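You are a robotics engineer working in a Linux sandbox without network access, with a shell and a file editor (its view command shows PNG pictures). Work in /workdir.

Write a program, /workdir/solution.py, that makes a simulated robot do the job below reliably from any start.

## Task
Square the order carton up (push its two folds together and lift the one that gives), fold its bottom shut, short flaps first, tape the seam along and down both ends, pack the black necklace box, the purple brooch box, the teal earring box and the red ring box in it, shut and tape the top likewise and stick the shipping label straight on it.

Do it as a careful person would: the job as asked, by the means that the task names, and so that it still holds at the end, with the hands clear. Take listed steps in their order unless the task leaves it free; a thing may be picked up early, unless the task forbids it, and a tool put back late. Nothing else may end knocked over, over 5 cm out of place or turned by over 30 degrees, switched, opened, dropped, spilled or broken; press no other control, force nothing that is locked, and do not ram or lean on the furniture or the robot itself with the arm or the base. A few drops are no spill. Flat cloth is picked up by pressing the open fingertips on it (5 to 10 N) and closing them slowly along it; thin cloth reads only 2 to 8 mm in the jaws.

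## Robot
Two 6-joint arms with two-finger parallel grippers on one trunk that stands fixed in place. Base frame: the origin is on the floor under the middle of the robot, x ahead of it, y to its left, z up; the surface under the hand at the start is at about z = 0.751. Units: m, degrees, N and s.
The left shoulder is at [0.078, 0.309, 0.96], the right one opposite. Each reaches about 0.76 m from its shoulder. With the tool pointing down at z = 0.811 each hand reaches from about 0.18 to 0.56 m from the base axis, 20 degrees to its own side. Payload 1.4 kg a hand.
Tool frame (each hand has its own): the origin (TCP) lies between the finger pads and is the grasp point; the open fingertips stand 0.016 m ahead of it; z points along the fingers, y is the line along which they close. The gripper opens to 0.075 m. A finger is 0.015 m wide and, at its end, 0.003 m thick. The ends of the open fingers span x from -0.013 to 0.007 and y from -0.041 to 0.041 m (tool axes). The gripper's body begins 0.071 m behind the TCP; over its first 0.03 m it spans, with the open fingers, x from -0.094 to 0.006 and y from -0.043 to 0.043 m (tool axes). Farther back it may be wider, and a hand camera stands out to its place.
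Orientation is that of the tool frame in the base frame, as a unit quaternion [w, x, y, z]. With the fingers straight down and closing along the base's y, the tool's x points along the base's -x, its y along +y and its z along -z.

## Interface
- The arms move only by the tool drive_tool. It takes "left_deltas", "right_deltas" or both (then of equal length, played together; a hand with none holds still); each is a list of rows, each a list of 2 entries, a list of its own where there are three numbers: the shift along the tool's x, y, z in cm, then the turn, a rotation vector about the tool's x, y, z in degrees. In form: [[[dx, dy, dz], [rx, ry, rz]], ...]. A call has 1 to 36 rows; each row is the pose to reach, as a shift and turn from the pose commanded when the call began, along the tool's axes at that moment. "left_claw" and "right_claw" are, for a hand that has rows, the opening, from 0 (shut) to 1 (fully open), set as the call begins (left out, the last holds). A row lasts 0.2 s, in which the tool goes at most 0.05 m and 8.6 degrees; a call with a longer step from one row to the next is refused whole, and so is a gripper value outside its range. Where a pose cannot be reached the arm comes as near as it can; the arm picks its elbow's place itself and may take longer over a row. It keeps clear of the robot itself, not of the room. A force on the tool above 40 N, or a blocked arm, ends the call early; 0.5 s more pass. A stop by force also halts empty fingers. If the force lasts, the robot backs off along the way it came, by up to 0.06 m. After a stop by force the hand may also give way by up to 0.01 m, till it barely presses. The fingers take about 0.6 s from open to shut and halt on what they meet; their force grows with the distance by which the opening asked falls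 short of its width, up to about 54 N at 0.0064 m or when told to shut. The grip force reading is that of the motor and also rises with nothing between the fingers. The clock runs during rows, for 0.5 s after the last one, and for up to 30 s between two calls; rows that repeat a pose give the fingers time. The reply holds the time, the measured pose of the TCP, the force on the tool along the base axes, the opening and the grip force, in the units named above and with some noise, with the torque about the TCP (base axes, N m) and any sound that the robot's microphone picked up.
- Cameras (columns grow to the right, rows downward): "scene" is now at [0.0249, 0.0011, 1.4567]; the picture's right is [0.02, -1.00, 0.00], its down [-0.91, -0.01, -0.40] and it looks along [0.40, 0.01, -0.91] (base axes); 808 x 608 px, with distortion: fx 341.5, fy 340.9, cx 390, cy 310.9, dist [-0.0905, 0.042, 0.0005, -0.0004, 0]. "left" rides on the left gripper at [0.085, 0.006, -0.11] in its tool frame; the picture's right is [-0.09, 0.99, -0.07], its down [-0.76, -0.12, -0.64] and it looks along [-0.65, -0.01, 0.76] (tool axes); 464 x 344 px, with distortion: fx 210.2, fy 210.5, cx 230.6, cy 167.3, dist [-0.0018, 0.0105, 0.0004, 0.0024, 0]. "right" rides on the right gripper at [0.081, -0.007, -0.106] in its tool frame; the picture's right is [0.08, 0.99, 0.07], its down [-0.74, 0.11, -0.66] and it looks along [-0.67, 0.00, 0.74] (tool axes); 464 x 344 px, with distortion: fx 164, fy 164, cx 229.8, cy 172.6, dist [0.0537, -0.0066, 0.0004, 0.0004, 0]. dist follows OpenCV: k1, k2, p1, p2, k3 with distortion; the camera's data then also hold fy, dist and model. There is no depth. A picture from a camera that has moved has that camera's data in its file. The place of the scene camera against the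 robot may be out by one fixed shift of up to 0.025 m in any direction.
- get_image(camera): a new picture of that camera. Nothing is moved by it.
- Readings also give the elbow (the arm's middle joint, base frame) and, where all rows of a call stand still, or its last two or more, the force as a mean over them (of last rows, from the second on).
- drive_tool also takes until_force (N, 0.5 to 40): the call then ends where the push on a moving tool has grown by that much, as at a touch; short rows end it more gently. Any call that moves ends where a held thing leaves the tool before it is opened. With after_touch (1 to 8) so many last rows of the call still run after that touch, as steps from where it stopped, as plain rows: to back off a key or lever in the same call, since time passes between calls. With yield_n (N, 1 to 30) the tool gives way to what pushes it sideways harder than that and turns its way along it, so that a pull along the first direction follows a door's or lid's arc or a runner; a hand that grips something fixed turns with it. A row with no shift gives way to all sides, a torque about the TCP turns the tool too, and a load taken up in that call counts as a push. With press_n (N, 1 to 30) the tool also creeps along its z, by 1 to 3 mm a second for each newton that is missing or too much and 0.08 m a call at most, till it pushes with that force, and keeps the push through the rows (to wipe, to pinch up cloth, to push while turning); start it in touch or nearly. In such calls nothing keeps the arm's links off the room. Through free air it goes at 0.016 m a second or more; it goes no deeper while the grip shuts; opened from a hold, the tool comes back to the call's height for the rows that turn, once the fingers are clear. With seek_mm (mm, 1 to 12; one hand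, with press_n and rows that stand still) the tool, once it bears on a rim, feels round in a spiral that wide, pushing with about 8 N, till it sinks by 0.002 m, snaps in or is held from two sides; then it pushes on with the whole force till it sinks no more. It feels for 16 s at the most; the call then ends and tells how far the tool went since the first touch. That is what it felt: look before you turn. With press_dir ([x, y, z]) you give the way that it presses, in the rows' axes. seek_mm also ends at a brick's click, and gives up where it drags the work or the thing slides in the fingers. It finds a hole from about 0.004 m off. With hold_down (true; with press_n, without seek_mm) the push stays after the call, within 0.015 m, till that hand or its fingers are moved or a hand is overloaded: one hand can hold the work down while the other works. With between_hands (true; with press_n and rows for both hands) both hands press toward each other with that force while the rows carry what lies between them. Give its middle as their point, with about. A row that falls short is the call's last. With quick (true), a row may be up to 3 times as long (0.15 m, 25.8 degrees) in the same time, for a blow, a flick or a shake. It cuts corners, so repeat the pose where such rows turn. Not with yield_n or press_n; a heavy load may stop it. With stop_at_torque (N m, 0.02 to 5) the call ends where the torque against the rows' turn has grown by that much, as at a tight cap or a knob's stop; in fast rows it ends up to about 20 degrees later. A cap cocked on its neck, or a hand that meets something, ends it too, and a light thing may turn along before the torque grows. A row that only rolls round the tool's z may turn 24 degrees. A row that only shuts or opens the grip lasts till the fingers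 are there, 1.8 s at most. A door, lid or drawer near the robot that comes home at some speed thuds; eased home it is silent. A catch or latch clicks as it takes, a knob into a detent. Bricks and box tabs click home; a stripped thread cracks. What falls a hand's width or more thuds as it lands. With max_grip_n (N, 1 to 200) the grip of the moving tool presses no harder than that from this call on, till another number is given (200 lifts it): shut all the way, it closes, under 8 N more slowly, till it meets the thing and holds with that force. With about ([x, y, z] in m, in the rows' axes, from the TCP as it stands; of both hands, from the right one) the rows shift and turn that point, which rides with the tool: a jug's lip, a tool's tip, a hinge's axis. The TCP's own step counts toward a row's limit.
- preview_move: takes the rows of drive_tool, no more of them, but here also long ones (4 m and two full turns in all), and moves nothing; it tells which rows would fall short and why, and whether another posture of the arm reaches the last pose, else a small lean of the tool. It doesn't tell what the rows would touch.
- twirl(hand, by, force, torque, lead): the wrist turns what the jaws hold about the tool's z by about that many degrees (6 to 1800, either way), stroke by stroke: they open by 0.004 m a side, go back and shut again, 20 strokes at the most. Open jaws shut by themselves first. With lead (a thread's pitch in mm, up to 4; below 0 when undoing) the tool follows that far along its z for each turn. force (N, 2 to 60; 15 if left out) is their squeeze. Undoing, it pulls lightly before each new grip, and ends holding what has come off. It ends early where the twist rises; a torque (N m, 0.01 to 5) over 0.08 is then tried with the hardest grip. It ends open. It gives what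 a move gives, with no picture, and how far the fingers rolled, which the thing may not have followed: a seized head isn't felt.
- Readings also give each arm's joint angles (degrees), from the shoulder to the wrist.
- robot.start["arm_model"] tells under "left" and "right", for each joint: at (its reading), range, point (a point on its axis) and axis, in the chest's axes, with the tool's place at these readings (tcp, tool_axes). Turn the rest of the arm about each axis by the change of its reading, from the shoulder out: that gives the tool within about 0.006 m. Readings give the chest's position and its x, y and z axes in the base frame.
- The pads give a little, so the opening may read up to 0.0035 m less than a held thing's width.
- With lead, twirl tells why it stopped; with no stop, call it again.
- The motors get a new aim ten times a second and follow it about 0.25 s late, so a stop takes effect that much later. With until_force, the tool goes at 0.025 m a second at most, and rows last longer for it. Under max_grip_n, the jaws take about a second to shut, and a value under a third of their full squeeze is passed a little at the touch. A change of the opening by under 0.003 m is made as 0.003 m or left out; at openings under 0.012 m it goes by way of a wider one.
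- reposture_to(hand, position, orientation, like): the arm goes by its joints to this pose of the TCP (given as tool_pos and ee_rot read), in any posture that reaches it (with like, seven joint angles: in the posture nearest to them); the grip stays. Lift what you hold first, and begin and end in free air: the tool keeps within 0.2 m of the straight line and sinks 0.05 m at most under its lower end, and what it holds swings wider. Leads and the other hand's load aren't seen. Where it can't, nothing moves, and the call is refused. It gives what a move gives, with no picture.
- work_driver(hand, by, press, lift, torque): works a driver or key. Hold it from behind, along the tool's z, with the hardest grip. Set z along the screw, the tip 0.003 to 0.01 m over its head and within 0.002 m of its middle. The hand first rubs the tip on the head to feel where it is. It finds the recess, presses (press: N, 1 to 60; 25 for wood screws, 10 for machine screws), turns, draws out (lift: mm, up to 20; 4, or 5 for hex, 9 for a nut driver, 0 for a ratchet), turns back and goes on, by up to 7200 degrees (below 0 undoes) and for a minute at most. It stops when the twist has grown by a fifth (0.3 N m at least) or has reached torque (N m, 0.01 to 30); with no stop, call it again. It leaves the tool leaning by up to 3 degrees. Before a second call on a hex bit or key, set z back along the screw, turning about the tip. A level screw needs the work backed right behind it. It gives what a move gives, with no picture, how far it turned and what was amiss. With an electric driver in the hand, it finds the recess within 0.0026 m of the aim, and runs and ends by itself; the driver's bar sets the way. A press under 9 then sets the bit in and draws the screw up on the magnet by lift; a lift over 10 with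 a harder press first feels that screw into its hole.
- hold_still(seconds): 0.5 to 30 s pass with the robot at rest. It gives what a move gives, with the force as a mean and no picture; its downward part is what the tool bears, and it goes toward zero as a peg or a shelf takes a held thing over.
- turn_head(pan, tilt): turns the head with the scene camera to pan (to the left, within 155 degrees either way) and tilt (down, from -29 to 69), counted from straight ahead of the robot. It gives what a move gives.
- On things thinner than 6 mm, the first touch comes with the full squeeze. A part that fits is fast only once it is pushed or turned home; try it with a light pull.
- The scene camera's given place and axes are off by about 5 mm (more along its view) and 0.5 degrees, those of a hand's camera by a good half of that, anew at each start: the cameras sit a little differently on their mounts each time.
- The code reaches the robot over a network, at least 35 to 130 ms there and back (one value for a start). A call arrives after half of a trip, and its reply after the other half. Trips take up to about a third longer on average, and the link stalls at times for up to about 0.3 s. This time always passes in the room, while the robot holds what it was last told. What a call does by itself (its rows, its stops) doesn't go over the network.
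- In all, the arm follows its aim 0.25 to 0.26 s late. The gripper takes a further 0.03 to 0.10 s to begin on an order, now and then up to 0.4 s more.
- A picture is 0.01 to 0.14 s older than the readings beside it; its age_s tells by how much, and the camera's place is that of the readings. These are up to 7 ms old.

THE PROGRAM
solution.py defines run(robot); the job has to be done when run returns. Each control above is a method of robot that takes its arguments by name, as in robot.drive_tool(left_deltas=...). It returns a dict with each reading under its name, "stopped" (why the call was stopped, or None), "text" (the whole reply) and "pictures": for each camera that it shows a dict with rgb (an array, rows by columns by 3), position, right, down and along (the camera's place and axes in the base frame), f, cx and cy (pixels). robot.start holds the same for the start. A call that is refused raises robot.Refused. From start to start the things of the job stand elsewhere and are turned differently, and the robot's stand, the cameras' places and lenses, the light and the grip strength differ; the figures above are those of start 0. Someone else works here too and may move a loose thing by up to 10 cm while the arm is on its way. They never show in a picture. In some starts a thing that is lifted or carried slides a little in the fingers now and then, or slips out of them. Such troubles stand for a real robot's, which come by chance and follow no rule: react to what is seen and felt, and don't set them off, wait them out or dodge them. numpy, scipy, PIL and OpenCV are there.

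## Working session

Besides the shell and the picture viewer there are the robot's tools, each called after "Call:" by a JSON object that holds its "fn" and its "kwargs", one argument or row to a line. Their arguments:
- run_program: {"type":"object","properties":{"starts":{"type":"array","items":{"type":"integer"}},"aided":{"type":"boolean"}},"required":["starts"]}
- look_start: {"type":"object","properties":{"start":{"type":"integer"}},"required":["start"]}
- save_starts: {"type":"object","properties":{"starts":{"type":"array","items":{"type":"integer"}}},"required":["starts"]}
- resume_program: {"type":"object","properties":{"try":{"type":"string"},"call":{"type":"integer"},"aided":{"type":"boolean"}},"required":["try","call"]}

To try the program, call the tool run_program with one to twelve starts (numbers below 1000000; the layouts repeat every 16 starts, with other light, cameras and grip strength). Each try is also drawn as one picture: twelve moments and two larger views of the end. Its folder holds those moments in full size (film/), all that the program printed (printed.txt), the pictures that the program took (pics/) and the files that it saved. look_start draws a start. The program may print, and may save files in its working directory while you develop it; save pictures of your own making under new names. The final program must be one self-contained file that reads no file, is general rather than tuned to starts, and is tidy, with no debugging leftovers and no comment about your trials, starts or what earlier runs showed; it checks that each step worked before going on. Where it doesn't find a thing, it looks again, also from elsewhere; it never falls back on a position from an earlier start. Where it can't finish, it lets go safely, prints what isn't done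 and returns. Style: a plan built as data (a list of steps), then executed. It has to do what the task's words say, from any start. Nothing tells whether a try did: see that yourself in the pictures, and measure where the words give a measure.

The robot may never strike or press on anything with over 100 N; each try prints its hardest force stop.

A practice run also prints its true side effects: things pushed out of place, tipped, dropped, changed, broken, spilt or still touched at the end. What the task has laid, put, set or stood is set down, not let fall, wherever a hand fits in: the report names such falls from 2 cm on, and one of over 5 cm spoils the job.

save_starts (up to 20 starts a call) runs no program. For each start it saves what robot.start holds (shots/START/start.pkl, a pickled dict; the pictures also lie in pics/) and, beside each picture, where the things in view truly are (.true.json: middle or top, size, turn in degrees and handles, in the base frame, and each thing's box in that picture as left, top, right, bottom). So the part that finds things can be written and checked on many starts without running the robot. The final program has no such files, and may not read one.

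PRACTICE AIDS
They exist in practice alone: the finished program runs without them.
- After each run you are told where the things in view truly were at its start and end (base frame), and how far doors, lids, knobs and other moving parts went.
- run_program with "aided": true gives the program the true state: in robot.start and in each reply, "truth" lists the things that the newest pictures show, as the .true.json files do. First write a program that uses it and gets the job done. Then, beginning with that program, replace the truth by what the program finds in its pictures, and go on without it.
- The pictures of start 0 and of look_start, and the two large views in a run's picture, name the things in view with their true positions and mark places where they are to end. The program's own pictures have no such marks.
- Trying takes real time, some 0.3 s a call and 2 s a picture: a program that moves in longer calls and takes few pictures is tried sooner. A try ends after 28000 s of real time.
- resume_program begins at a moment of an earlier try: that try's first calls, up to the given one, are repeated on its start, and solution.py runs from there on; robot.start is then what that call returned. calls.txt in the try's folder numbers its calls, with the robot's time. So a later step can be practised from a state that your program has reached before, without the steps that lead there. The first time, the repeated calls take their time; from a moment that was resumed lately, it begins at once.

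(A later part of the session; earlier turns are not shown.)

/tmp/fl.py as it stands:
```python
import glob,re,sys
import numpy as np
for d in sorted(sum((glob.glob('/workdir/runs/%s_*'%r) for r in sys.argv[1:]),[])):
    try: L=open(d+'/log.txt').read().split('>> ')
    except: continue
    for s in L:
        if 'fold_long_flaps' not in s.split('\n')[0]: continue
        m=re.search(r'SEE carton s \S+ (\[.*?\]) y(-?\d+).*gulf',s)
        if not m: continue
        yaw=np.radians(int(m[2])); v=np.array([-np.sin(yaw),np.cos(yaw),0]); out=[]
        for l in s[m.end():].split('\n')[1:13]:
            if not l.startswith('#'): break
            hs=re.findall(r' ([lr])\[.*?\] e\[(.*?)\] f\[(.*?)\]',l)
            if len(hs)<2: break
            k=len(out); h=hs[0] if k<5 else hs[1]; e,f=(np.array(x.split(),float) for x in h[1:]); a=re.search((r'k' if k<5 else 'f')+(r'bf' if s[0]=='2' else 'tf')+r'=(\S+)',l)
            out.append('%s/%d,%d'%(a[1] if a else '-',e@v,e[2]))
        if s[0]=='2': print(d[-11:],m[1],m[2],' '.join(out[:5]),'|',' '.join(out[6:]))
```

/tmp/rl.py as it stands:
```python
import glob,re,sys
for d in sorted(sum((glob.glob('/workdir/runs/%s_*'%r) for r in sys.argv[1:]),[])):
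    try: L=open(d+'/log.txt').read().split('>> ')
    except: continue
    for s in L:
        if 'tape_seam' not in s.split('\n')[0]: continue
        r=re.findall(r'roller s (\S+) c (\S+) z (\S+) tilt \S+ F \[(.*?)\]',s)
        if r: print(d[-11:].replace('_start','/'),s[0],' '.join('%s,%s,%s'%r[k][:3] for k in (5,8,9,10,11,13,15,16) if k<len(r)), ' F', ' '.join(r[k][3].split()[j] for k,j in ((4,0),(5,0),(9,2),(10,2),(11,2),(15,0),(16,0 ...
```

Call:
{"fn": "run_program", "kwargs": {
  "starts": [64,65,66,67,68,69,70,71,72,73,91,78],
  "aided": true
}}

```text
start 64: the program ran to its end; ended at 870 s after 500 calls; force stops 0; side effects: none; picture: runs/091_start64/film.png
truly, at the start (base frame, m): black necklace box middle [0.35, 0.165, 0.765], turned 89.0 degrees; order carton inside top [0.371, -0.175, 0.827], turned -122.0 degrees; purple brooch box middle [0.334, 0.034, 0.767], turned 172.0 degrees; teal earring box middle [0.469, 0.064, 0.766], turned -102.0 degrees; red ring box middle [0.47, 0.169, 0.771], turned -96.0 degrees; shipping label middle [0.589, 0.061, 0.826], turned -97.0 degrees; order carton left bottom flap middle [0.355, -0.127, 0.759], turned to 0.0 degrees (shut 90.0, open 0.0); order carton front bottom flap middle [0.335, -0.153, 0.753], turned to 0.0 degrees (shut 90.0, open 0.0); order carton left wall middle [0.424, -0.169, 0.759], turned to 2.0 degrees (shut 90.0, open 0.0); order carton back bottom flap middle [0.259, -0.276, 0.761], turned to 0.0 degrees (shut 90.0, open 0.0); order carton back wall middle [0.331, -0.321, 0.761], turned to 178.0 degrees (shut 90.0, open 0.0); order carton left top flap middle [0.493, -0.212, 0.759], turned to 0.0 degrees (shut 90.0, open 0.0); order carton front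 top flap middle [0.479, -0.241, 0.753], turned to 0.0 degrees (shut 90.0, open 0.0); order carton back top flap middle [0.403, -0.365, 0.761], turned to 0.0 degrees (shut 90.0, open 0.0); order slip middle [0.59, 0.346, 0.752], turned -51.0 degrees; flower brooch middle [0.607, 0.462, 0.756], turned 173.0 degrees
truly, at the end (base frame, m): order carton inside top [0.457, -0.22, 0.758], turned 134.0 degrees; red ring box middle [0.497, -0.281, 0.777], turned 134.0 degrees; shipping label middle [0.437, -0.238, 0.849], turned -136.0 degrees
truly, parts that move: order carton left bottom flap turns from 90 (shut) to 0 (open) degrees: 0 at the start, -0.2 to 163.3 on the way, 89.9 at the end; order carton front bottom flap turns from 90 (shut) to 0 (open) degrees: 0 at the start, -4.7 to 90.4 on the way, 90 at the end; order carton left wall turns from 90 (shut) to 0 (open) degrees: 2 at the start, 2 to 135 on the way, 87.9 at the end; order carton back bottom flap turns from 90 (shut) to 0 (open) degrees: 0 at the start, -12.2 to 90.3 on the way, 90 at the end; order carton back wall turns from 90 (shut) to 0 (open) degrees: 178 at the start, 45 to 178 on the way, 92.1 at the end; order carton left top flap turns from 90 (shut) to 0 (open) degrees: 0 at the start, -0.8 to 128.5 on the way, 90 at the end; order carton front top flap turns from 90 (shut) to 0 (open) degrees: 0 at the start, -1.3 to 90.3 on the way, 90.3 at the end; order carton back top flap turns from 90 (shut) to 0 (open) degrees: 0 at the start, -3.7 to 90.3 on the way, 90.3 at the end
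ALL DONE

start 65: the program ran to its end; ended at 812 s after 488 calls; force stops 0; side effects: none; picture: runs/091_start65/film.png
truly, at the start (base frame, m): order carton middle [0.395, -0.194, 0.748], turned -89.0 degrees; black necklace box middle [0.345, 0.16, 0.76], turned -179.0 degrees; order carton inside top [0.353, -0.194, 0.822], turned -89.0 degrees; purple brooch box middle [0.308, 0.044, 0.762], turned -125.0 degrees; teal earring box middle [0.43, 0.061, 0.761], turned -117.0 degrees; red ring box middle [0.457, 0.141, 0.766], turned -132.0 degrees; shipping label middle [0.533, 0.03, 0.822], turned -90.0 degrees; order carton front bottom flap middle [0.311, -0.195, 0.748], turned to 0.0 degrees (shut 90.0, open 0.0); order carton left bottom flap middle [0.314, -0.162, 0.754], turned to 0.0 degrees (shut 90.0, open 0.0); order carton left wall middle [0.395, -0.161, 0.754], turned to 2.0 degrees (shut 90.0, open 0.0); order carton back bottom flap middle [0.313, -0.34, 0.756], turned to 0.0 degrees (shut 90.0, open 0.0); order carton back wall middle [0.397, -0.339, 0.756], turned to 178.0 degrees (shut 90.0, open 0.0); order carton left top flap middle [0.475, -0.16, 0.754], turned to 0.0 degrees (shut 90.0, open 0.0); order carton front top flap middle [0.479, -0.193, 0.748], turned to 0.0 degrees (shut 90.0, open 0.0); order carton back top flap middle [0.481, -0.337, 0.756], turned to 0.0 degrees (shut 90.0, open 0.0); flower brooch middle [0.569, 0.436, 0.751], turned 174.0 degrees
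truly, at the end (base frame, m): order carton middle [0.4, -0.256, 0.795], turned 132.0 degrees; order carton inside top [0.455, -0.206, 0.753], turned 132.0 degrees; red ring box middle [0.485, -0.262, 0.773], turned 41.0 degrees; shipping label middle [0.432, -0.226, 0.844], turned -138.0 degrees
truly, parts that move: order carton front bottom flap turns from 90 (shut) to 0 (open) degrees: 0 at the start, -4.2 to 90.4 on the way, 90.1 at the end; order carton left bottom flap turns from 90 (shut) to 0 (open) degrees: 0 at the start, 0 to 165.1 on the way, 89.8 at the end; order carton left wall turns from 90 (shut) to 0 (open) degrees: 2 at the start, 2 to 91.1 on the way, 87.3 at the end; order carton back bottom flap turns from 90 (shut) to 0 (open) degrees: 0 at the start, -9.8 to 90.3 on the way, 90.1 at the end; order carton back wall turns from 90 (shut) to 0 (open) degrees: 178 at the start, 45 to 178 on the way, 92.7 at the end; order carton left top flap turns from 90 (shut) to 0 (open) degrees: 0 at the start, -0.3 to 128.6 on the way, 90 at the end; order carton front top flap turns from 90 (shut) to 0 (open) degrees: 0 at the start, -1.2 to 90.3 on the way, 90.3 at the end; order carton back top flap turns from 90 (shut) to 0 (open) degrees: 0 at the start, -2.7 to 90.3 on the way, 90.3 at the end
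ALL DONE

start 66: the program ran to its end; ended at 882 s after 519 calls; force stops 0; side effects: none; picture: runs/091_start66/film.png
truly, at the start (base frame, m): order carton middle [0.402, -0.263, 0.756], turned -14.0 degrees; black necklace box middle [0.342, 0.07, 0.769], turned -110.0 degrees; order carton inside top [0.392, -0.304, 0.83], turned -14.0 degrees; purple brooch box middle [0.332, -0.029, 0.771], turned 73.0 degrees; teal earring box middle [0.425, -0.071, 0.77], turned -86.0 degrees; red ring box middle [0.472, 0.055, 0.775], turned -76.0 degrees; shipping label middle [0.575, -0.05, 0.83], turned -101.0 degrees; order carton left wall middle [0.37, -0.255, 0.762], turned to 2.0 degrees (shut 90.0, open 0.0); order carton left bottom flap middle [0.351, -0.333, 0.762], turned to 0.0 degrees (shut 90.0, open 0.0); order carton left top flap middle [0.389, -0.177, 0.762], turned to 0.0 degrees (shut 90.0, open 0.0); order carton front bottom flap middle [0.381, -0.345, 0.756], turned to 0.0 degrees (shut 90.0, open 0.0); order carton front top flap middle [0.422, -0.181, 0.756], turned to 0.0 degrees (shut 90.0, open 0.0); order carton back wall middle [0.542, -0.298, 0.765], turned to 178.0 degrees (shut 90.0, open 0.0); flower brooch middle [0.557, 0.351, 0.76], turned 176.0 degrees; order carton back bottom flap middle [0.522, -0.379, 0.765], turned to 0.0 degrees (shut 90.0, open 0.0); order carton back top flap middle [0.562, -0.216, 0.765], turned to 0.0 degrees (shut 90.0, open 0.0)
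truly, at the end (base frame, m): order carton inside top [0.457, -0.216, 0.762], turned 132.0 degrees; red ring box middle [0.488, -0.276, 0.781], turned 131.0 degrees; shipping label middle [0.44, -0.236, 0.853], turned -137.0 degrees
truly, parts that move: order carton left wall turns from 90 (shut) to 0 (open) degrees: 2 at the start, 2 to 135 on the way, 87.3 at the end; order carton left bottom flap turns from 90 (shut) to 0 (open) degrees: 0 at the start, -0.9 to 163.4 on the way, 89.9 at the end; order carton left top flap turns from 90 (shut) to 0 (open) degrees: 0 at the start, 0 to 128.5 on the way, 90 at the end; order carton front bottom flap turns from 90 (shut) to 0 (open) degrees: 0 at the start, -3.4 to 90.4 on the way, 90.1 at the end; order carton front top flap turns from 90 (shut) to 0 (open) degrees: 0 at the start, -1 to 90.3 on the way, 90.3 at the end; order carton back wall turns from 90 (shut) to 0 (open) degrees: 178 at the start, 45 to 178 on the way, 92.7 at the end; order carton back bottom flap turns from 90 (shut) to 0 (open) degrees: 0 at the start, -14 to 90.3 on the way, 90.1 at the end; order carton back top flap turns from 90 (shut) to 0 (open) degrees: 0 at the start, -3.4 to 90.3 on the way, 90.3 at the end
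ALL DONE

start 67: the program ran to its end; ended at 852 s after 520 calls; force stops 0; side effects: none; picture: runs/091_start67/film.png
truly, at the start (base frame, m): order carton middle [0.466, -0.129, 0.746], turned -87.0 degrees; black necklace box middle [0.392, 0.201, 0.759], turned -120.0 degrees; order carton inside top [0.424, -0.131, 0.82], turned -87.0 degrees; purple brooch box middle [0.351, 0.082, 0.761], turned -90.0 degrees; teal earring box middle [0.457, 0.096, 0.76], turned -101.0 degrees; red ring box middle [0.498, 0.204, 0.765], turned -83.0 degrees; shipping label middle [0.595, 0.101, 0.82], turned -95.0 degrees; order carton left bottom flap middle [0.384, -0.101, 0.752], turned to 0.0 degrees (shut 90.0, open 0.0); order carton front bottom flap middle [0.382, -0.133, 0.746], turned to 0.0 degrees (shut 90.0, open 0.0); order carton left wall middle [0.465, -0.097, 0.752], turned to 2.0 degrees (shut 90.0, open 0.0); order carton back bottom flap middle [0.389, -0.278, 0.755], turned to 0.0 degrees (shut 90.0, open 0.0); order carton back wall middle [0.473, -0.274, 0.755], turned to 178.0 degrees (shut 90.0, open 0.0); order carton left top flap middle [0.545, -0.093, 0.752], turned to 0.0 degrees (shut 90.0, open 0.0); order carton front top flap middle [0.55, -0.126, 0.746], turned to 0.0 degrees (shut 90.0, open 0.0); order carton back top flap middle [0.557, -0.27, 0.755], turned to 0.0 degrees (shut 90.0, open 0.0); flower brooch middle [0.588, 0.503, 0.75], turned -180.0 degrees
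truly, at the end (base frame, m): order carton inside top [0.456, -0.21, 0.752], turned 133.0 degrees; red ring box middle [0.485, -0.267, 0.771], turned 134.0 degrees; shipping label middle [0.438, -0.232, 0.843], turned -137.0 degrees
truly, parts that move: order carton left bottom flap turns from 90 (shut) to 0 (open) degrees: 0 at the start, -1 to 164.7 on the way, 89.8 at the end; order carton front bottom flap turns from 90 (shut) to 0 (open) degrees: 0 at the start, -0.8 to 90.4 on the way, 90 at the end; order carton left wall turns from 90 (shut) to 0 (open) degrees: 2 at the start, 2 to 135 on the way, 87.3 at the end; order carton back bottom flap turns from 90 (shut) to 0 (open) degrees: 0 at the start, -8.7 to 90.3 on the way, 90 at the end; order carton back wall turns from 90 (shut) to 0 (open) degrees: 178 at the start, 45 to 178 on the way, 92.7 at the end; order carton left top flap turns from 90 (shut) to 0 (open) degrees: 0 at the start, -0.7 to 128.6 on the way, 90 at the end; order carton front top flap turns from 90 (shut) to 0 (open) degrees: 0 at the start, -1.7 to 90.4 on the way, 90.3 at the end; order carton back top flap turns from 90 (shut) to 0 (open) degrees: 0 at the start, -2.3 to 90.3 on the way, 90.3 at the end
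TROUBLE 4 pack_box the black necklace box is not between the fingers #225
NO 4 is_packed
ALL DONE

start 68: the program ran to its end; ended at 878 s after 514 calls; force stops 0; side effects: none; picture: runs/091_start68/film.png
truly, at the start (base frame, m): order carton middle [0.477, -0.191, 0.746], turned -85.0 degrees; black necklace box middle [0.321, 0.123, 0.758], turned 115.0 degrees; order carton inside top [0.435, -0.195, 0.82], turned -85.0 degrees; purple brooch box middle [0.253, 0.003, 0.76], turned 168.0 degrees; teal earring box middle [0.393, 0.051, 0.759], turned -87.0 degrees; red ring box middle [0.445, 0.149, 0.764], turned -36.0 degrees; shipping label middle [0.531, 0.06, 0.82], turned -84.0 degrees; order carton left bottom flap middle [0.393, -0.166, 0.752], turned to 0.0 degrees (shut 90.0, open 0.0); order carton front bottom flap middle [0.393, -0.199, 0.746], turned to 0.0 degrees (shut 90.0, open 0.0); order carton left wall middle [0.474, -0.159, 0.752], turned to 2.0 degrees (shut 90.0, open 0.0); order carton back bottom flap middle [0.407, -0.343, 0.754], turned to 0.0 degrees (shut 90.0, open 0.0); order carton back wall middle [0.491, -0.335, 0.754], turned to 178.0 degrees (shut 90.0, open 0.0); order carton left top flap middle [0.554, -0.151, 0.752], turned to 0.0 degrees (shut 90.0, open 0.0); order carton front top flap middle [0.56, -0.183, 0.746], turned to 0.0 degrees (shut 90.0, open 0.0); order carton back top flap middle [0.574, -0.327, 0.754], turned to 0.0 degrees (shut 90.0, open 0.0); flower brooch middle [0.46, 0.455, 0.749], turned -174.0 degrees
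truly, at the end (base frame, m): order carton inside top [0.456, -0.216, 0.751], turned 133.0 degrees; red ring box middle [0.488, -0.277, 0.771], turned 131.0 degrees; shipping label middle [0.434, -0.233, 0.842], turned -137.0 degrees
truly, parts that move: order carton left bottom flap turns from 90 (shut) to 0 (open) degrees: 0 at the start, 0 to 164.3 on the way, 89.9 at the end; order carton front bottom flap turns from 90 (shut) to 0 (open) degrees: 0 at the start, -5.3 to 90.4 on the way, 90.1 at the end; order carton left wall turns from 90 (shut) to 0 (open) degrees: 2 at the start, 2 to 135 on the way, 87.3 at the end; order carton back bottom flap turns from 90 (shut) to 0 (open) degrees: 0 at the start, -5.5 to 90.3 on the way, 90 at the end; order carton back wall turns from 90 (shut) to 0 (open) degrees: 178 at the start, 45 to 178 on the way, 92.7 at the end; order carton left top flap turns from 90 (shut) to 0 (open) degrees: 0 at the start, 0 to 128.5 on the way, 90 at the end; order carton front top flap turns from 90 (shut) to 0 (open) degrees: 0 at the start, -1.1 to 90.3 on the way, 90.3 at the end; order carton back top flap turns from 90 (shut) to 0 (open) degrees: 0 at the start, -2.6 to 90.3 on the way, 90.3 at the end
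ALL DONE

start 69: the program ran to its end; ended at 885 s after 539 calls; force stops 0; side effects: none; picture: runs/091_start69/film.png
truly, at the start (base frame, m): order carton middle [0.475, -0.264, 0.758], turned -75.0 degrees; black necklace box middle [0.454, 0.093, 0.771], turned 178.0 degrees; order carton inside top [0.435, -0.275, 0.832], turned -75.0 degrees; purple brooch box middle [0.391, -0.053, 0.773], turned -123.0 degrees; teal earring box middle [0.516, -0.046, 0.772], turned -81.0 degrees; red ring box middle [0.558, 0.049, 0.777], turned -83.0 degrees; shipping label middle [0.644, -0.043, 0.832], turned -112.0 degrees; order carton left bottom flap middle [0.389, -0.253, 0.764], turned to 0.0 degrees (shut 90.0, open 0.0); order carton front bottom flap middle [0.394, -0.286, 0.758], turned to 0.0 degrees (shut 90.0, open 0.0); order carton left wall middle [0.467, -0.232, 0.764], turned to 2.0 degrees (shut 90.0, open 0.0); order carton back bottom flap middle [0.432, -0.426, 0.767], turned to 0.0 degrees (shut 90.0, open 0.0); order carton left top flap middle [0.545, -0.211, 0.764], turned to 0.0 degrees (shut 90.0, open 0.0); order carton front top flap middle [0.557, -0.242, 0.758], turned to 0.0 degrees (shut 90.0, open 0.0); order carton back wall middle [0.513, -0.404, 0.767], turned to 178.0 degrees (shut 90.0, open 0.0); flower brooch middle [0.652, 0.35, 0.761], turned 176.0 degrees; order carton back top flap middle [0.594, -0.382, 0.767], turned to 0.0 degrees (shut 90.0, open 0.0)
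truly, at the end (base frame, m): red ring box middle [0.497, -0.272, 0.783], turned 133.0 degrees; shipping label middle [0.44, -0.229, 0.854], turned -138.0 degrees
truly, parts that move: order carton left bottom flap turns from 90 (shut) to 0 (open) degrees: 0 at the start, 0 to 161.8 on the way, 89.8 at the end; order carton front bottom flap turns from 90 (shut) to 0 (open) degrees: 0 at the start, -8.6 to 90.4 on the way, 90.1 at the end; order carton left wall turns from 90 (shut) to 0 (open) degrees: 2 at the start, 2 to 135 on the way, 87.4 at the end; order carton back bottom flap turns from 90 (shut) to 0 (open) degrees: 0 at the start, -9 to 90.3 on the way, 90.1 at the end; order carton left top flap turns from 90 (shut) to 0 (open) degrees: 0 at the start, -0.4 to 128.6 on the way, 90 at the end; order carton front top flap turns from 90 (shut) to 0 (open) degrees: 0 at the start, -1.1 to 90.3 on the way, 90.3 at the end; order carton back wall turns from 90 (shut) to 0 (open) degrees: 178 at the start, 45 to 178 on the way, 92.7 at the end; order carton back top flap turns from 90 (shut) to 0 (open) degrees: 0 at the start, -4 to 90.3 on the way, 90.3 at the end
TROUBLE 2 fold_long_flaps a long flap has jammed #148
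NO 2 is_taped
ALL DONE

start 70: the program ran to its end; ended at 830 s after 496 calls; force stops 0; side effects: none; picture: runs/091_start70/film.png
truly, at the start (base frame, m): order carton middle [0.486, -0.188, 0.757], turned -92.0 degrees; black necklace box middle [0.434, 0.191, 0.77], turned -96.0 degrees; order carton inside top [0.443, -0.186, 0.831], turned -92.0 degrees; purple brooch box middle [0.436, 0.056, 0.772], turned -122.0 degrees; teal earring box middle [0.528, 0.078, 0.771], turned -124.0 degrees; red ring box middle [0.557, 0.179, 0.776], turned -98.0 degrees; shipping label middle [0.682, 0.064, 0.831], turned -100.0 degrees; order carton left bottom flap middle [0.406, -0.152, 0.763], turned to 0.0 degrees (shut 90.0, open 0.0); order carton front bottom flap middle [0.401, -0.185, 0.757], turned to 0.0 degrees (shut 90.0, open 0.0); order carton left wall middle [0.487, -0.155, 0.763], turned to 2.0 degrees (shut 90.0, open 0.0); order carton back bottom flap middle [0.396, -0.329, 0.766], turned to 0.0 degrees (shut 90.0, open 0.0); order carton back wall middle [0.48, -0.333, 0.766], turned to 178.0 degrees (shut 90.0, open 0.0); order carton left top flap middle [0.567, -0.158, 0.763], turned to 0.0 degrees (shut 90.0, open 0.0); order carton front top flap middle [0.57, -0.191, 0.757], turned to 0.0 degrees (shut 90.0, open 0.0); order carton back top flap middle [0.564, -0.336, 0.766], turned to 0.0 degrees (shut 90.0, open 0.0)
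truly, at the end (base frame, m): order carton inside top [0.459, -0.21, 0.762], turned 132.0 degrees; red ring box middle [0.489, -0.269, 0.782], turned 132.0 degrees; shipping label middle [0.437, -0.227, 0.854], turned -139.0 degrees
truly, parts that move: order carton left bottom flap turns from 90 (shut) to 0 (open) degrees: 0 at the start, 0 to 164.8 on the way, 89.8 at the end; order carton front bottom flap turns from 90 (shut) to 0 (open) degrees: 0 at the start, -4.2 to 90.4 on the way, 90.1 at the end; order carton left wall turns from 90 (shut) to 0 (open) degrees: 2 at the start, 2 to 135 on the way, 87.4 at the end; order carton back bottom flap turns from 90 (shut) to 0 (open) degrees: 0 at the start, -6.8 to 90.3 on the way, 90.1 at the end; order carton back wall turns from 90 (shut) to 0 (open) degrees: 178 at the start, 45 to 178 on the way, 92.7 at the end; order carton left top flap turns from 90 (shut) to 0 (open) degrees: 0 at the start, -0.2 to 128.6 on the way, 90 at the end; order carton front top flap turns from 90 (shut) to 0 (open) degrees: 0 at the start, -1.2 to 90.4 on the way, 90.3 at the end; order carton back top flap turns from 90 (shut) to 0 (open) degrees: 0 at the start, -3.3 to 90.3 on the way, 90.3 at the end
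TROUBLE 6 pack_box the teal earring box is not between the fingers #291
NO 6 is_packed
ALL DONE

start 71: the program ran to its end; ended at 820 s after 493 calls; force stops 0; side effects: none; picture: runs/091_start71/film.png
truly, at the start (base frame, m): order carton middle [0.462, -0.236, 0.755], turned -105.0 degrees; black necklace box middle [0.317, 0.195, 0.767], turned -85.0 degrees; order carton inside top [0.421, -0.225, 0.829], turned -105.0 degrees; purple brooch box middle [0.315, 0.069, 0.769], turned -83.0 degrees; teal earring box middle [0.455, 0.046, 0.768], turned -87.0 degrees; red ring box middle [0.437, 0.135, 0.773], turned -79.0 degrees; shipping label middle [0.57, 0.08, 0.829], turned -85.0 degrees; order carton left bottom flap middle [0.392, -0.183, 0.761], turned to 0.0 degrees (shut 90.0, open 0.0); order carton front bottom flap middle [0.381, -0.214, 0.755], turned to 0.0 degrees (shut 90.0, open 0.0); order carton left wall middle [0.47, -0.204, 0.761], turned to 2.0 degrees (shut 90.0, open 0.0); order carton back bottom flap middle [0.342, -0.353, 0.763], turned to 0.0 degrees (shut 90.0, open 0.0); order carton back wall middle [0.423, -0.376, 0.763], turned to 178.0 degrees (shut 90.0, open 0.0); order carton left top flap middle [0.548, -0.226, 0.761], turned to 0.0 degrees (shut 90.0, open 0.0); order carton front top flap middle [0.543, -0.258, 0.755], turned to 0.0 degrees (shut 90.0, open 0.0); order carton back top flap middle [0.504, -0.398, 0.763], turned to 0.0 degrees (shut 90.0, open 0.0); flower brooch middle [0.506, 0.476, 0.758], turned -175.0 degrees
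truly, at the end (base frame, m): order carton inside top [0.457, -0.21, 0.76], turned 132.0 degrees; red ring box middle [0.492, -0.267, 0.78], turned 135.0 degrees; shipping label middle [0.433, -0.23, 0.851], turned -138.0 degrees
truly, parts that move: order carton left bottom flap turns from 90 (shut) to 0 (open) degrees: 0 at the start, -0.2 to 162.7 on the way, 89.7 at the end; order carton front bottom flap turns from 90 (shut) to 0 (open) degrees: 0 at the start, -6.6 to 90.3 on the way, 90.1 at the end; order carton left wall turns from 90 (shut) to 0 (open) degrees: 2 at the start, 2 to 135 on the way, 87.3 at the end; order carton back bottom flap turns from 90 (shut) to 0 (open) degrees: 0 at the start, -9.7 to 90.3 on the way, 90 at the end; order carton back wall turns from 90 (shut) to 0 (open) degrees: 178 at the start, 45 to 178 on the way, 92.7 at the end; order carton left top flap turns from 90 (shut) to 0 (open) degrees: 0 at the start, -0.4 to 128.6 on the way, 90 at the end; order carton front top flap turns from 90 (shut) to 0 (open) degrees: 0 at the start, -1.1 to 90.3 on the way, 90.3 at the end; order carton back top flap turns from 90 (shut) to 0 (open) degrees: 0 at the start, -2.3 to 90.3 on the way, 90.3 at the end
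ALL DONE

start 72: the program ran to its end; ended at 917 s after 529 calls; force stops 0; side effects: none; picture: runs/091_start72/film.png
truly, at the start (base frame, m): black necklace box middle [0.324, 0.234, 0.769], turned 12.0 degrees; order carton inside top [0.322, -0.15, 0.831], turned -109.0 degrees; purple brooch box middle [0.278, 0.08, 0.771], turned -103.0 degrees; teal earring box middle [0.394, 0.107, 0.77], turned -87.0 degrees; red ring box middle [0.402, 0.187, 0.775], turned -79.0 degrees; shipping label middle [0.527, 0.104, 0.83], turned -89.0 degrees; order carton left wall middle [0.373, -0.133, 0.763], turned to 2.0 degrees (shut 90.0, open 0.0); order carton back wall middle [0.314, -0.3, 0.765], turned to 178.0 degrees (shut 90.0, open 0.0); order carton front top flap middle [0.442, -0.191, 0.757], turned to 0.0 degrees (shut 90.0, open 0.0); order carton left top flap middle [0.449, -0.159, 0.763], turned to 0.0 degrees (shut 90.0, open 0.0); order carton back top flap middle [0.394, -0.328, 0.765], turned to 0.0 degrees (shut 90.0, open 0.0); order carton front bottom flap middle [0.283, -0.136, 0.757], turned to 0.0 degrees (shut 90.0, open 0.0); order carton left bottom flap middle [0.297, -0.106, 0.763], turned to 0.0 degrees (shut 90.0, open 0.0); order carton back bottom flap middle [0.235, -0.273, 0.765], turned to 0.0 degrees (shut 90.0, open 0.0); flower brooch middle [0.481, 0.504, 0.76], turned -178.0 degrees; order slip middle [0.487, 0.38, 0.755], turned -99.0 degrees
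truly, at the end (base frame, m): red ring box middle [0.491, -0.272, 0.781], turned 42.0 degrees; shipping label middle [0.435, -0.232, 0.853], turned -136.0 degrees
truly, parts that move: order carton left wall turns from 90 (shut) to 0 (open) degrees: 2 at the start, 2 to 135 on the way, 87.4 at the end; order carton back wall turns from 90 (shut) to 0 (open) degrees: 178 at the start, 45 to 178 on the way, 92.7 at the end; order carton front top flap turns from 90 (shut) to 0 (open) degrees: 0 at the start, -1.2 to 90.3 on the way, 90.3 at the end; order carton left top flap turns from 90 (shut) to 0 (open) degrees: 0 at the start, -0.2 to 128.6 on the way, 90 at the end; order carton back top flap turns from 90 (shut) to 0 (open) degrees: 0 at the start, -2.9 to 90.3 on the way, 90.3 at the end; order carton front bottom flap turns from 90 (shut) to 0 (open) degrees: 0 at the start, -4.5 to 90.4 on the way, 90.1 at the end; order carton left bottom flap turns from 90 (shut) to 0 (open) degrees: 0 at the start, 0 to 164.3 on the way, 89.9 at the end; order carton back bottom flap turns from 90 (shut) to 0 (open) degrees: 0 at the start, -6.2 to 90.3 on the way, 90.1 at the end
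TROUBLE 7 pack_box the red ring box is not between the fingers #345
NO 7 is_packed
ALL DONE

start 73: the program ran to its end; ended at 832 s after 500 calls; force stops 0; side effects: none; picture: runs/091_start73/film.png
truly, at the start (base frame, m): black necklace box middle [0.378, 0.26, 0.759], turned -107.0 degrees; order carton inside top [0.454, -0.064, 0.82], turned -124.0 degrees; purple brooch box middle [0.32, 0.173, 0.761], turned -134.0 degrees; teal earring box middle [0.445, 0.169, 0.76], turned -94.0 degrees; red ring box middle [0.498, 0.29, 0.765], turned -102.0 degrees; shipping label middle [0.582, 0.181, 0.82], turned -88.0 degrees; order carton back bottom flap middle [0.339, -0.162, 0.755], turned to 0.0 degrees (shut 90.0, open 0.0); order carton front bottom flap middle [0.419, -0.041, 0.746], turned to 0.0 degrees (shut 90.0, open 0.0); order carton left bottom flap middle [0.44, -0.016, 0.752], turned to 0.0 degrees (shut 90.0, open 0.0); order carton back wall middle [0.409, -0.208, 0.755], turned to 178.0 degrees (shut 90.0, open 0.0); order carton left wall middle [0.507, -0.061, 0.752], turned to 2.0 degrees (shut 90.0, open 0.0); order carton back top flap middle [0.479, -0.255, 0.755], turned to 0.0 degrees (shut 90.0, open 0.0); order carton front top flap middle [0.559, -0.134, 0.746], turned to 0.0 degrees (shut 90.0, open 0.0); order carton left top flap middle [0.575, -0.105, 0.752], turned to 0.0 degrees (shut 90.0, open 0.0); label feeder middle [0.608, 0.182, 0.782], turned -88.0 degrees; red tape gun middle [0.548, -0.391, 0.774], turned 27.0 degrees
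truly, at the end (base frame, m): red ring box middle [0.469, -0.27, 0.771], turned -49.0 degrees; shipping label middle [0.415, -0.23, 0.843], turned -137.0 degrees
truly, parts that move: order carton back bottom flap turns from 90 (shut) to 0 (open) degrees: 0 at the start, -5.1 to 90.3 on the way, 90.1 at the end; order carton front bottom flap turns from 90 (shut) to 0 (open) degrees: 0 at the start, -2.2 to 90.4 on the way, 90.1 at the end; order carton left bottom flap turns from 90 (shut) to 0 (open) degrees: 0 at the start, 0 to 163.6 on the way, 89.9 at the end; order carton back wall turns from 90 (shut) to 0 (open) degrees: 178 at the start, 45 to 178 on the way, 92.7 at the end; order carton left wall turns from 90 (shut) to 0 (open) degrees: 2 at the start, 2 to 135 on the way, 87.3 at the end; order carton back top flap turns from 90 (shut) to 0 (open) degrees: 0 at the start, -3.4 to 90.3 on the way, 90.3 at the end; order carton front top flap turns from 90 (shut) to 0 (open) degrees: 0 at the start, -0.9 to 90.4 on the way, 90.3 at the end; order carton left top flap turns from 90 (shut) to 0 (open) degrees: 0 at the start, 0 to 128.6 on the way, 90 at the end
ALL DONE

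start 91: the program ran to its end; ended at 850 s after 505 calls; force stops 0; side effects: none; picture: runs/091_start91/film.png
truly, at the start (base frame, m): black necklace box middle [0.503, 0.251, 0.767], turned 124.0 degrees; order carton inside top [0.503, -0.051, 0.829], turned -135.0 degrees; purple brooch box middle [0.437, 0.13, 0.769], turned 19.0 degrees; teal earring box middle [0.532, 0.101, 0.768], turned -110.0 degrees; red ring box middle [0.6, 0.167, 0.773], turned -106.0 degrees; shipping label middle [0.689, 0.094, 0.828], turned -95.0 degrees; order carton back bottom flap middle [0.371, -0.123, 0.763], turned to 0.0 degrees (shut 90.0, open 0.0); order carton right bottom flap middle [0.35, -0.149, 0.757], turned to -0.0 degrees (shut 90.0, open 0.0); order carton back wall middle [0.431, -0.183, 0.763], turned to 178.0 degrees (shut 90.0, open 0.0); order carton front bottom flap middle [0.474, -0.021, 0.755], turned to 0.0 degrees (shut 90.0, open 0.0); order carton back top flap middle [0.49, -0.242, 0.763], turned to 0.0 degrees (shut 90.0, open 0.0); order carton left bottom flap middle [0.499, 0.0, 0.761], turned to 0.0 degrees (shut 90.0, open 0.0); order carton left wall middle [0.556, -0.057, 0.761], turned to 2.0 degrees (shut 90.0, open 0.0); order carton front top flap middle [0.593, -0.14, 0.755], turned to 0.0 degrees (shut 90.0, open 0.0); order carton left top flap middle [0.613, -0.115, 0.761], turned to 0.0 degrees (shut 90.0, open 0.0)
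truly, at the end (base frame, m): red ring box middle [0.496, -0.267, 0.779], turned 43.0 degrees; shipping label middle [0.448, -0.23, 0.851], turned -137.0 degrees
truly, parts that move: order carton back bottom flap turns from 90 (shut) to 0 (open) degrees: 0 at the start, -6.4 to 90.3 on the way, 90.1 at the end; order carton right bottom flap turns from 90 (shut) to 0 (open) degrees: -0 at the start, -0.7 to 165.9 on the way, 89.7 at the end; order carton back wall turns from 90 (shut) to 0 (open) degrees: 178 at the start, 45 to 178 on the way, 92.6 at the end; order carton front bottom flap turns from 90 (shut) to 0 (open) degrees: 0 at the start, -1.8 to 90.4 on the way, 90.1 at the end; order carton back top flap turns from 90 (shut) to 0 (open) degrees: 0 at the start, -2.9 to 90.3 on the way, 90.3 at the end; order carton left bottom flap turns from 90 (shut) to 0 (open) degrees: 0 at the start, 0 to 165.7 on the way, 89.7 at the end; order carton left wall turns from 90 (shut) to 0 (open) degrees: 2 at the start, 2 to 135 on the way, 87.4 at the end; order carton front top flap turns from 90 (shut) to 0 (open) degrees: 0 at the start, -0.9 to 90.3 on the way, 90.3 at the end
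ALL DONE

start 78: the program ran to its end; ended at 1148 s after 662 calls; force stops 0; side effects: none; picture: runs/091_start78/film.png
truly, at the start (base frame, m): order carton middle [0.486, -0.214, 0.757], turned -106.0 degrees; black necklace box middle [0.437, 0.129, 0.77], turned 14.0 degrees; order carton inside top [0.446, -0.202, 0.831], turned -106.0 degrees; purple brooch box middle [0.405, 0.022, 0.772], turned -95.0 degrees; teal earring box middle [0.542, 0.036, 0.771], turned -88.0 degrees; red ring box middle [0.607, 0.113, 0.776], turned -99.0 degrees; shipping label middle [0.685, -0.004, 0.831], turned -90.0 degrees; order carton left bottom flap middle [0.417, -0.161, 0.763], turned to 0.0 degrees (shut 90.0, open 0.0); order carton front bottom flap middle [0.405, -0.191, 0.757], turned to 0.0 degrees (shut 90.0, open 0.0); order carton back bottom flap middle [0.366, -0.331, 0.766], turned to 0.0 degrees (shut 90.0, open 0.0); order carton left wall middle [0.495, -0.182, 0.763], turned to 2.0 degrees (shut 90.0, open 0.0); order carton back wall middle [0.447, -0.353, 0.766], turned to 178.0 degrees (shut 90.0, open 0.0); order carton left top flap middle [0.573, -0.204, 0.763], turned to 0.0 degrees (shut 90.0, open 0.0); order carton front top flap middle [0.568, -0.236, 0.757], turned to 0.0 degrees (shut 90.0, open 0.0); order carton back top flap middle [0.528, -0.376, 0.766], turned to 0.0 degrees (shut 90.0, open 0.0)
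truly, at the end (base frame, m): red ring box middle [0.5, -0.264, 0.782], turned 45.0 degrees; shipping label middle [0.449, -0.225, 0.854], turned -135.0 degrees
truly, parts that move: order carton left bottom flap turns from 90 (shut) to 0 (open) degrees: 0 at the start, 0 to 165.4 on the way, 89.7 at the end; order carton front bottom flap turns from 90 (shut) to 0 (open) degrees: 0 at the start, -1.1 to 90.4 on the way, 90 at the end; order carton back bottom flap turns from 90 (shut) to 0 (open) degrees: 0 at the start, -13.2 to 90.3 on the way, 90 at the end; order carton left wall turns from 90 (shut) to 0 (open) degrees: 2 at the start, 2 to 135 on the way, 87.4 at the end; order carton back wall turns from 90 (shut) to 0 (open) degrees: 178 at the start, 45 to 178 on the way, 92.7 at the end; order carton left top flap turns from 90 (shut) to 0 (open) degrees: 0 at the start, -0.9 to 128.6 on the way, 90 at the end; order carton front top flap turns from 90 (shut) to 0 (open) degrees: 0 at the start, -1.9 to 90.4 on the way, 90.3 at the end; order carton back top flap turns from 90 (shut) to 0 (open) degrees: 0 at the start, -3.1 to 90.3 on the way, 90.3 at the end
TROUBLE 8 fold_long_flaps a long flap has jammed #391
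NO 8 is_taped
TROUBLE 8 tape_seam no tape runs off the gun #470
NO 8 is_taped
TROUBLE 8 fold_long_flaps a long flap has got away #520
NO 8 is_taped
TROUBLE 8 fold_long_flaps a long flap has got away #545
NO 8 is_taped
ALL DONE
```

```bash
cd /workdir; python3 /tmp/fl.py 091 | cut -c5-; ./lq 91/69 "2 3" 18 170 | cut -c1-170 | tail -10
```

```text
start64 [419 -196] -47 -1.4/2,-5 8/7,-2 26/4,0 60/-8,-1 90/-5,3 | 16/0,1 31/2,2 48/4,2 62/0,-1 80/0,-2 90/1,1
start65 [415 -195] -47 -1/1,-5 8/7,-4 25/3,-1 50/-2,0 90/0,0 | 14/0,-1 24/-4,-3 47/-1,-5 64/-3,-7 80/-4,-5 90/-2,-1
start66 [417 -197] -47 -2.3/0,-7 6/6,-6 16/9,-1 58/-2,-6 90/-1,0 | 15/0,0 25/-3,-2 45/0,-3 61/-2,-4 76/-2,-2 90/-1,-1
start67 [418 -196] -47 -1/1,-8 7/7,-5 15/10,-1 54/-4,-3 90/0,-1 | 13/0,0 24/-3,-1 44/0,-2 60/-2,-3 78/-2,-3 90/-1,-1
start68 [414 -195] -47 -1/2,-7 8/7,-5 28/3,-4 61/-4,-9 90/-2,-3 | 12/0,1 25/-2,-2 45/0,-2 64/-2,-5 77/-2,-1 90/-2,0
start69 [435 -193] -47 -1.2/0,-3 8/5,-4 29/0,-1 51/-2,-2 60/19,10 | 
start69 [431 -196] -49 33/2,-3 47/2,1 90/-4,-1 -/0,-1 -/-1,-1 | 47/-1,-4 64/-2,-6 81/-2,-4 90/1,0 -/1,0
start70 [436 -194] -48 0/0,-6 8/6,-6 19/7,0 51/-1,-2 90/-5,-1 | 16/0,1 29/-2,-4 46/-2,-3 66/-4,-7 85/-4,-7 90/-1,1
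start71 [418 -195] -47 0/3,-4 9/8,-4 27/6,-1 50/0,1 90/-4,1 | 14/0,-2 29/-1,0 49/0,-4 64/0,-4 81/0,-3 90/0,1
start72 [419 -196] -47 1/0,-4 8/8,-4 21/7,1 57/-9,-2 90/-5,0 | 15/0,2 29/0,1 46/1,0 61/0,-2 79/0,-3 90/0,1
start73 [414 -197] -47 1/1,-4 8/7,-4 30/2,-2 56/-4,-2 90/-2,2 | 15/0,0 29/-1,0 49/0,-2 64/-2,-4 83/-2,-4 90/-2,1
start78 [471 -198] -47 -1/1,-2 8/6,-2 21/5,2 48/0,3 90/-7,3 | 15/0,-2 25/-3,-2 44/-2,-3 60/-3,-4 78/0,-2 90/0,-1
start91 [468 -218] -47 -1/0,-5 8/7,-5 18/7,0 46/0,0 90/-2,-2 | 15/0,1 30/0,-2 48/0,-4 62/-4,-5 80/-3,-5 90/-2,-1
#146 l[490 -132 962] e[0 -1 -1] f[-3 -4 -4] g54.8 r[365 -248 939] e[-2 1 -3] f[3 2 1] C[0.379,-0.242,0.877] y-48 kbf=29
#147 l[480 -140 950] e[-2 -1 -2] f[-3 -2 -5] g54.8 r[365 -249 939] e[-2 1 -3] f[2 2 1] kbf=51 rbf=89
#148 l[497 -138 933] e[21 6 10] f[-3 -2 -8] g54.8 r[365 -249 938] e[-2 0 -3] f[1 1 0] kbf=60 lbf=86
TROUBLE fold_long_flaps a long flap has jammed [2276, 2259] check_flat("left")
>> 2 - let_go
#151 r[365 -250 938] e[-3 -1 -3] f[1 1 0] C[0.378,-0.243,0.877] y-48 ftf=1.9 ktf=-1.1
#152 r[361 -252 933] e[-6 -3 -8] f[2 1 1] g14.9 C[0.379,-0.242,0.877] y-48 ftf=1.4 kbf=61 ktf=0
#153 r[361 -254 982] e[-6 -5 -9] f[2 2 1] g14.9 C[0.371,-0.246,0.877] y-49 fbf=7 ftf=1.7 kbf=51 ktf=-3.7 lw=88
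#154 l[498 -135 931] e[22 8 8] f[-2 -2 -2] g54.8 kbf=42 ktf=-4 rbf=88
#155 l[499 -136 932] e[23 8 9] f[-3 -2 -2] g69.6 C[0.369,-0.247,0.877] y-49 fbf=9 ftf=1.5 kbf=43 ktf=-3.7
```

```bash
cd /workdir && ./lq 91/78 "8 4" 18 170 | cut -c1-160;  python3 /tmp/rl.py 091 | grep "/78\|/64\|/69"; awk '/^#391 /,/>> 9 0/' runs/091_start78/log.txt | grep "SEE carton\|TROUB\|>> 8 [146]" | cut -c1-130 | uniq | head -50
```

```text
>> 8 4 fold_long_flaps
#386 l[512 -133 903] e[-4 3 -2] f[0 0 0] g54.7
#387 r[380 -305 879] e[-1 3 1] f[0 -1 2]
 SEE carton s 0.61 [458 -226] y-41 sk93 [1 84 27 93] ERR [0 -1 -1] 0.7 sk1 [1 5 -1 5] here 0.60 gulf 1
#389 l[502 -150 891] e[1 1 -2] f[-1 1 0] g54.7 r[395 -288 869] e[-2 1 -1] f[0 0 0] C[0.414,-0.284,0.805] y138
#390 l[502 -154 887] e[9 8 8] f[0 -6 -6] g54.6 r[395 -288 868] e[-2 1 -2] f[2 1 0] C[0.414,-0.285,0.805] y138
#391 l[515 -154 866] e[28 13 15] f[-1 -6 -11] g54.7 r[395 -290 868] e[-2 -1 -2] f[1 1 0] C[0.414,-0.286,0.805] y138 ktf=30 ltf=80
TROUBLE fold_long_flaps a long flap has jammed [2276, 2259] check_flat("left")
>> 8 - let_go
#394 r[395 -290 868] e[-2 -1 -2] f[1 0 0] ktf=31
#395 r[391 -294 865] e[-6 -5 -5] f[2 3 -1] g14.9
#396 r[388 -295 911] e[-9 -5 -9] f[2 2 1] g14.7 C[0.411,-0.288,0.805] y138 ftf=1
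#397 l[515 -152 858] e[28 16 8] f[-2 -4 -3] g54.6
#398 l[518 -149 857] e[30 18 6] f[-3 -3 -2] g69.1 C[0.41,-0.29,0.805] y137 ftf=1.2
#399 l[500 -157 895] e[12 11 -5] f[-4 1 3] g69.4 C[0.41,-0.289,0.805] y138 ftf=1.1
#400 r[267 -505 1015] e[2 -1 -2] f[-1 0 2] g15.0 C[0.406,-0.295,0.805] y140 ftf=1
091/64 2 -117,-0,-11 -97,1,15 -97,3,17 -16,7,17 92,-3,15 130,3,11 121,2,-9 120,-0,-42  F 4.8 4.6 -6.5 -5.2 -4.4 -5.3 -4.4
091/64 8 -118,1,-10 -95,1,16 -96,3,16 -16,5,17 95,-0,15 130,2,12 122,1,-10 121,-0,-45  F 4.8 4.7 -6.3 -5.5 -4.4 -6.8 -4.1
091/69 2 -117,-3,-10 -96,1,15 -96,2,16 -15,5,16 92,-2,15 130,3,12 122,-2,-10 121,-1,-44  F 4.8 4.5 -6.2 -5.3 -4.5 -6.6 -4.8
091/69 8 -117,1,-11 -96,0,15 -98,1,15 -15,4,16 94,-2,15 129,1,11 121,-2,-12 121,-2,-47  F 4.9 4.6 -6.3 -5.5 -4.9 -6.1 -4.7
091/78 2 -120,-1,-12 -94,1,16 -94,2,16 -14,4,16 95,-1,15 129,1,11 120,-1,-10 119,-3,-44  F 5. 4.8 -6. -5.4 -5.2 -5.6 -4.7
091/78 8 -112,7,-4  F 4. 4.1
091/78 8 -119,0,-10 -92,-1,16 -93,2,17 -17,4,17 95,-1,16 132,3,10 121,-1,-10 120,-3,-43  F 6.1 5.8 -7.6 -7. -7.2 -7.8 -6.5
TROUBLE fold_long_flaps a long flap has jammed [2276, 2259] check_flat("left")
  SEE carton s 0.71 [448 -237] y-40 sk94 [0 84 27 93] ERR [0 -1 -1] 0.3 sk1 [0 3 -1 5] 
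  SEE carton s 0.70 [447 -237] y-40 sk93 [0 87 27 93] ERR [-1 -1 -1] 0.3 sk1 [-1 7 -1 5] 
  SEE carton s 0.71 [448 -237] y-40 sk94 [0 84 27 93] ERR [0 -1 -1] 0.3 sk1 [-1 3 -1 5] 
  SEE carton s 0.68 [448 -238] y-40 sk94 [0 84 27 93] ERR [0 -2 -1] 0.1 sk1 [-1 4 -1 5] here 0.69 gulf 1
  SEE carton s 0.60 [464 -212] y-48 sk94 [1 84 27 93] ERR [0 -1 -1] 0.3 sk1 [0 5 0 5] 
>> 8 1 fold_short_flaps
  SEE carton s 0.61 [463 -212] y-48 sk94 [1 84 27 93] ERR [0 -1 -1] 0.5 sk1 [1 5 0 5] here 0.61 gulf 1
  SEE carton s 0.60 [461 -224] y-45 sk94 [1 84 30 93] ERR [0 -1 -1] 0.3 sk1 [1 4 0 5] 
>> 8 4 fold_long_flaps
  SEE carton s 0.61 [462 -224] y-45 sk94 [1 84 30 93] ERR [0 -1 -1] 0.3 sk1 [1 4 0 5] here 0.62 gulf 0
  SEE carton s 0.48 [458 -227] y-43 sk92 [90 90 90 90] ERR [-2 -3 -1] 2.6 sk-1 [0 0 0 0] 
>> 8 6 tape_seam
TROUBLE tape_seam no tape runs off the gun [2409, 2387] lay(UP_THE_FIRST_END)
  SEE carton s 0.69 [396 -130] y-68 sk92 [48 90 57 90] ERR [2 -1 -1] -0.1 sk-0 [-5 1 4 1] 
  SEE carton s 0.69 [396 -130] y-68 sk92 [48 90 57 90] ERR [2 -1 -1] -0.0 sk-0 [-5 1 4 1] 
  SEE carton s 0.70 [396 -131] y-68 sk93 [48 90 54 90] ERR [2 -2 -1] 0.1 sk0 [-5 1 1 1] here 0.69 gulf 1
  SEE carton s 0.72 [467 -203] y-47 sk93 [51 90 54 90] ERR [1 -1 -1] 0.1 sk-0 [-2 1 1 1] 
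>> 8 1 fold_short_flaps
>> 8 4 fold_long_flaps
  SEE carton s 0.69 [467 -203] y-47 sk93 [51 90 54 90] ERR [1 -1 -1] 0.1 sk0 [-2 1 1 1] here 0.70 gulf 0
  SEE carton s 0.56 [465 -204] y-46 sk93 [93 90 30 90] ERR [0 -1 -1] 0.7 sk1 [3 0 -60 0] 
TROUBLE fold_long_flaps a long flap has got away [2291, 147] check(see_carton(job).flaps[0, ::2].min() > 72, "a long flap has got 
  SEE carton s 0.71 [465 -205] y-46 sk93 [57 90 54 90] ERR [1 -2 -1] 0.3 sk1 [4 1 1 1] 
  SEE carton s 0.70 [465 -205] y-47 sk93 [57 90 54 90] ERR [1 -2 -1] 0.2 sk1 [4 1 1 1] 
>> 8 1 fold_short_flaps
>> 8 4 fold_long_flaps
  SEE carton s 0.69 [465 -205] y-46 sk93 [57 90 54 90] ERR [1 -2 -1] 0.3 sk1 [4 1 1 1] here 0.70 gulf 0
  SEE carton s 0.56 [463 -206] y-46 sk94 [93 90 33 90] ERR [0 -1 -1] 0.6 sk1 [3 0 -57 0] 
TROUBLE fold_long_flaps a long flap has got away [2291, 147] check(see_carton(job).flaps[0, ::2].min() > 72, "a long flap has got 
  SEE carton s 0.72 [463 -206] y-46 sk93 [54 90 54 90] ERR [1 -1 -1] 0.2 sk0 [1 1 1 1] 
  SEE carton s 0.69 [463 -207] y-46 sk93 [57 90 54 90] ERR [1 -2 -1] 0.1 sk1 [4 1 1 1] 
  SEE carton s 0.70 [463 -207] y-46 sk93 [57 90 54 90] ERR [1 -2 -1] 0.1 sk1 [4 1 1 1] 
>> 8 1 fold_short_flaps
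>> 8 4 fold_long_flaps
  SEE carton s 0.68 [463 -206] y-46 sk93 [57 90 54 90] ERR [1 -1 -1] 0.2 sk1 [4 1 1 1] here 0.69 gulf 0
  SEE carton s 0.57 [462 -208] y-45 sk93 [87 90 90 90] ERR [0 -1 -1] 0.7 sk0 [-3 0 0 0] 
>> 8 6 tape_seam
  SEE carton s 0.55 [463 -208] y-45 sk93 [90 90 90 90] ERR [1 -2 -1] 0.3 sk0 [0 0 0 0] 
```

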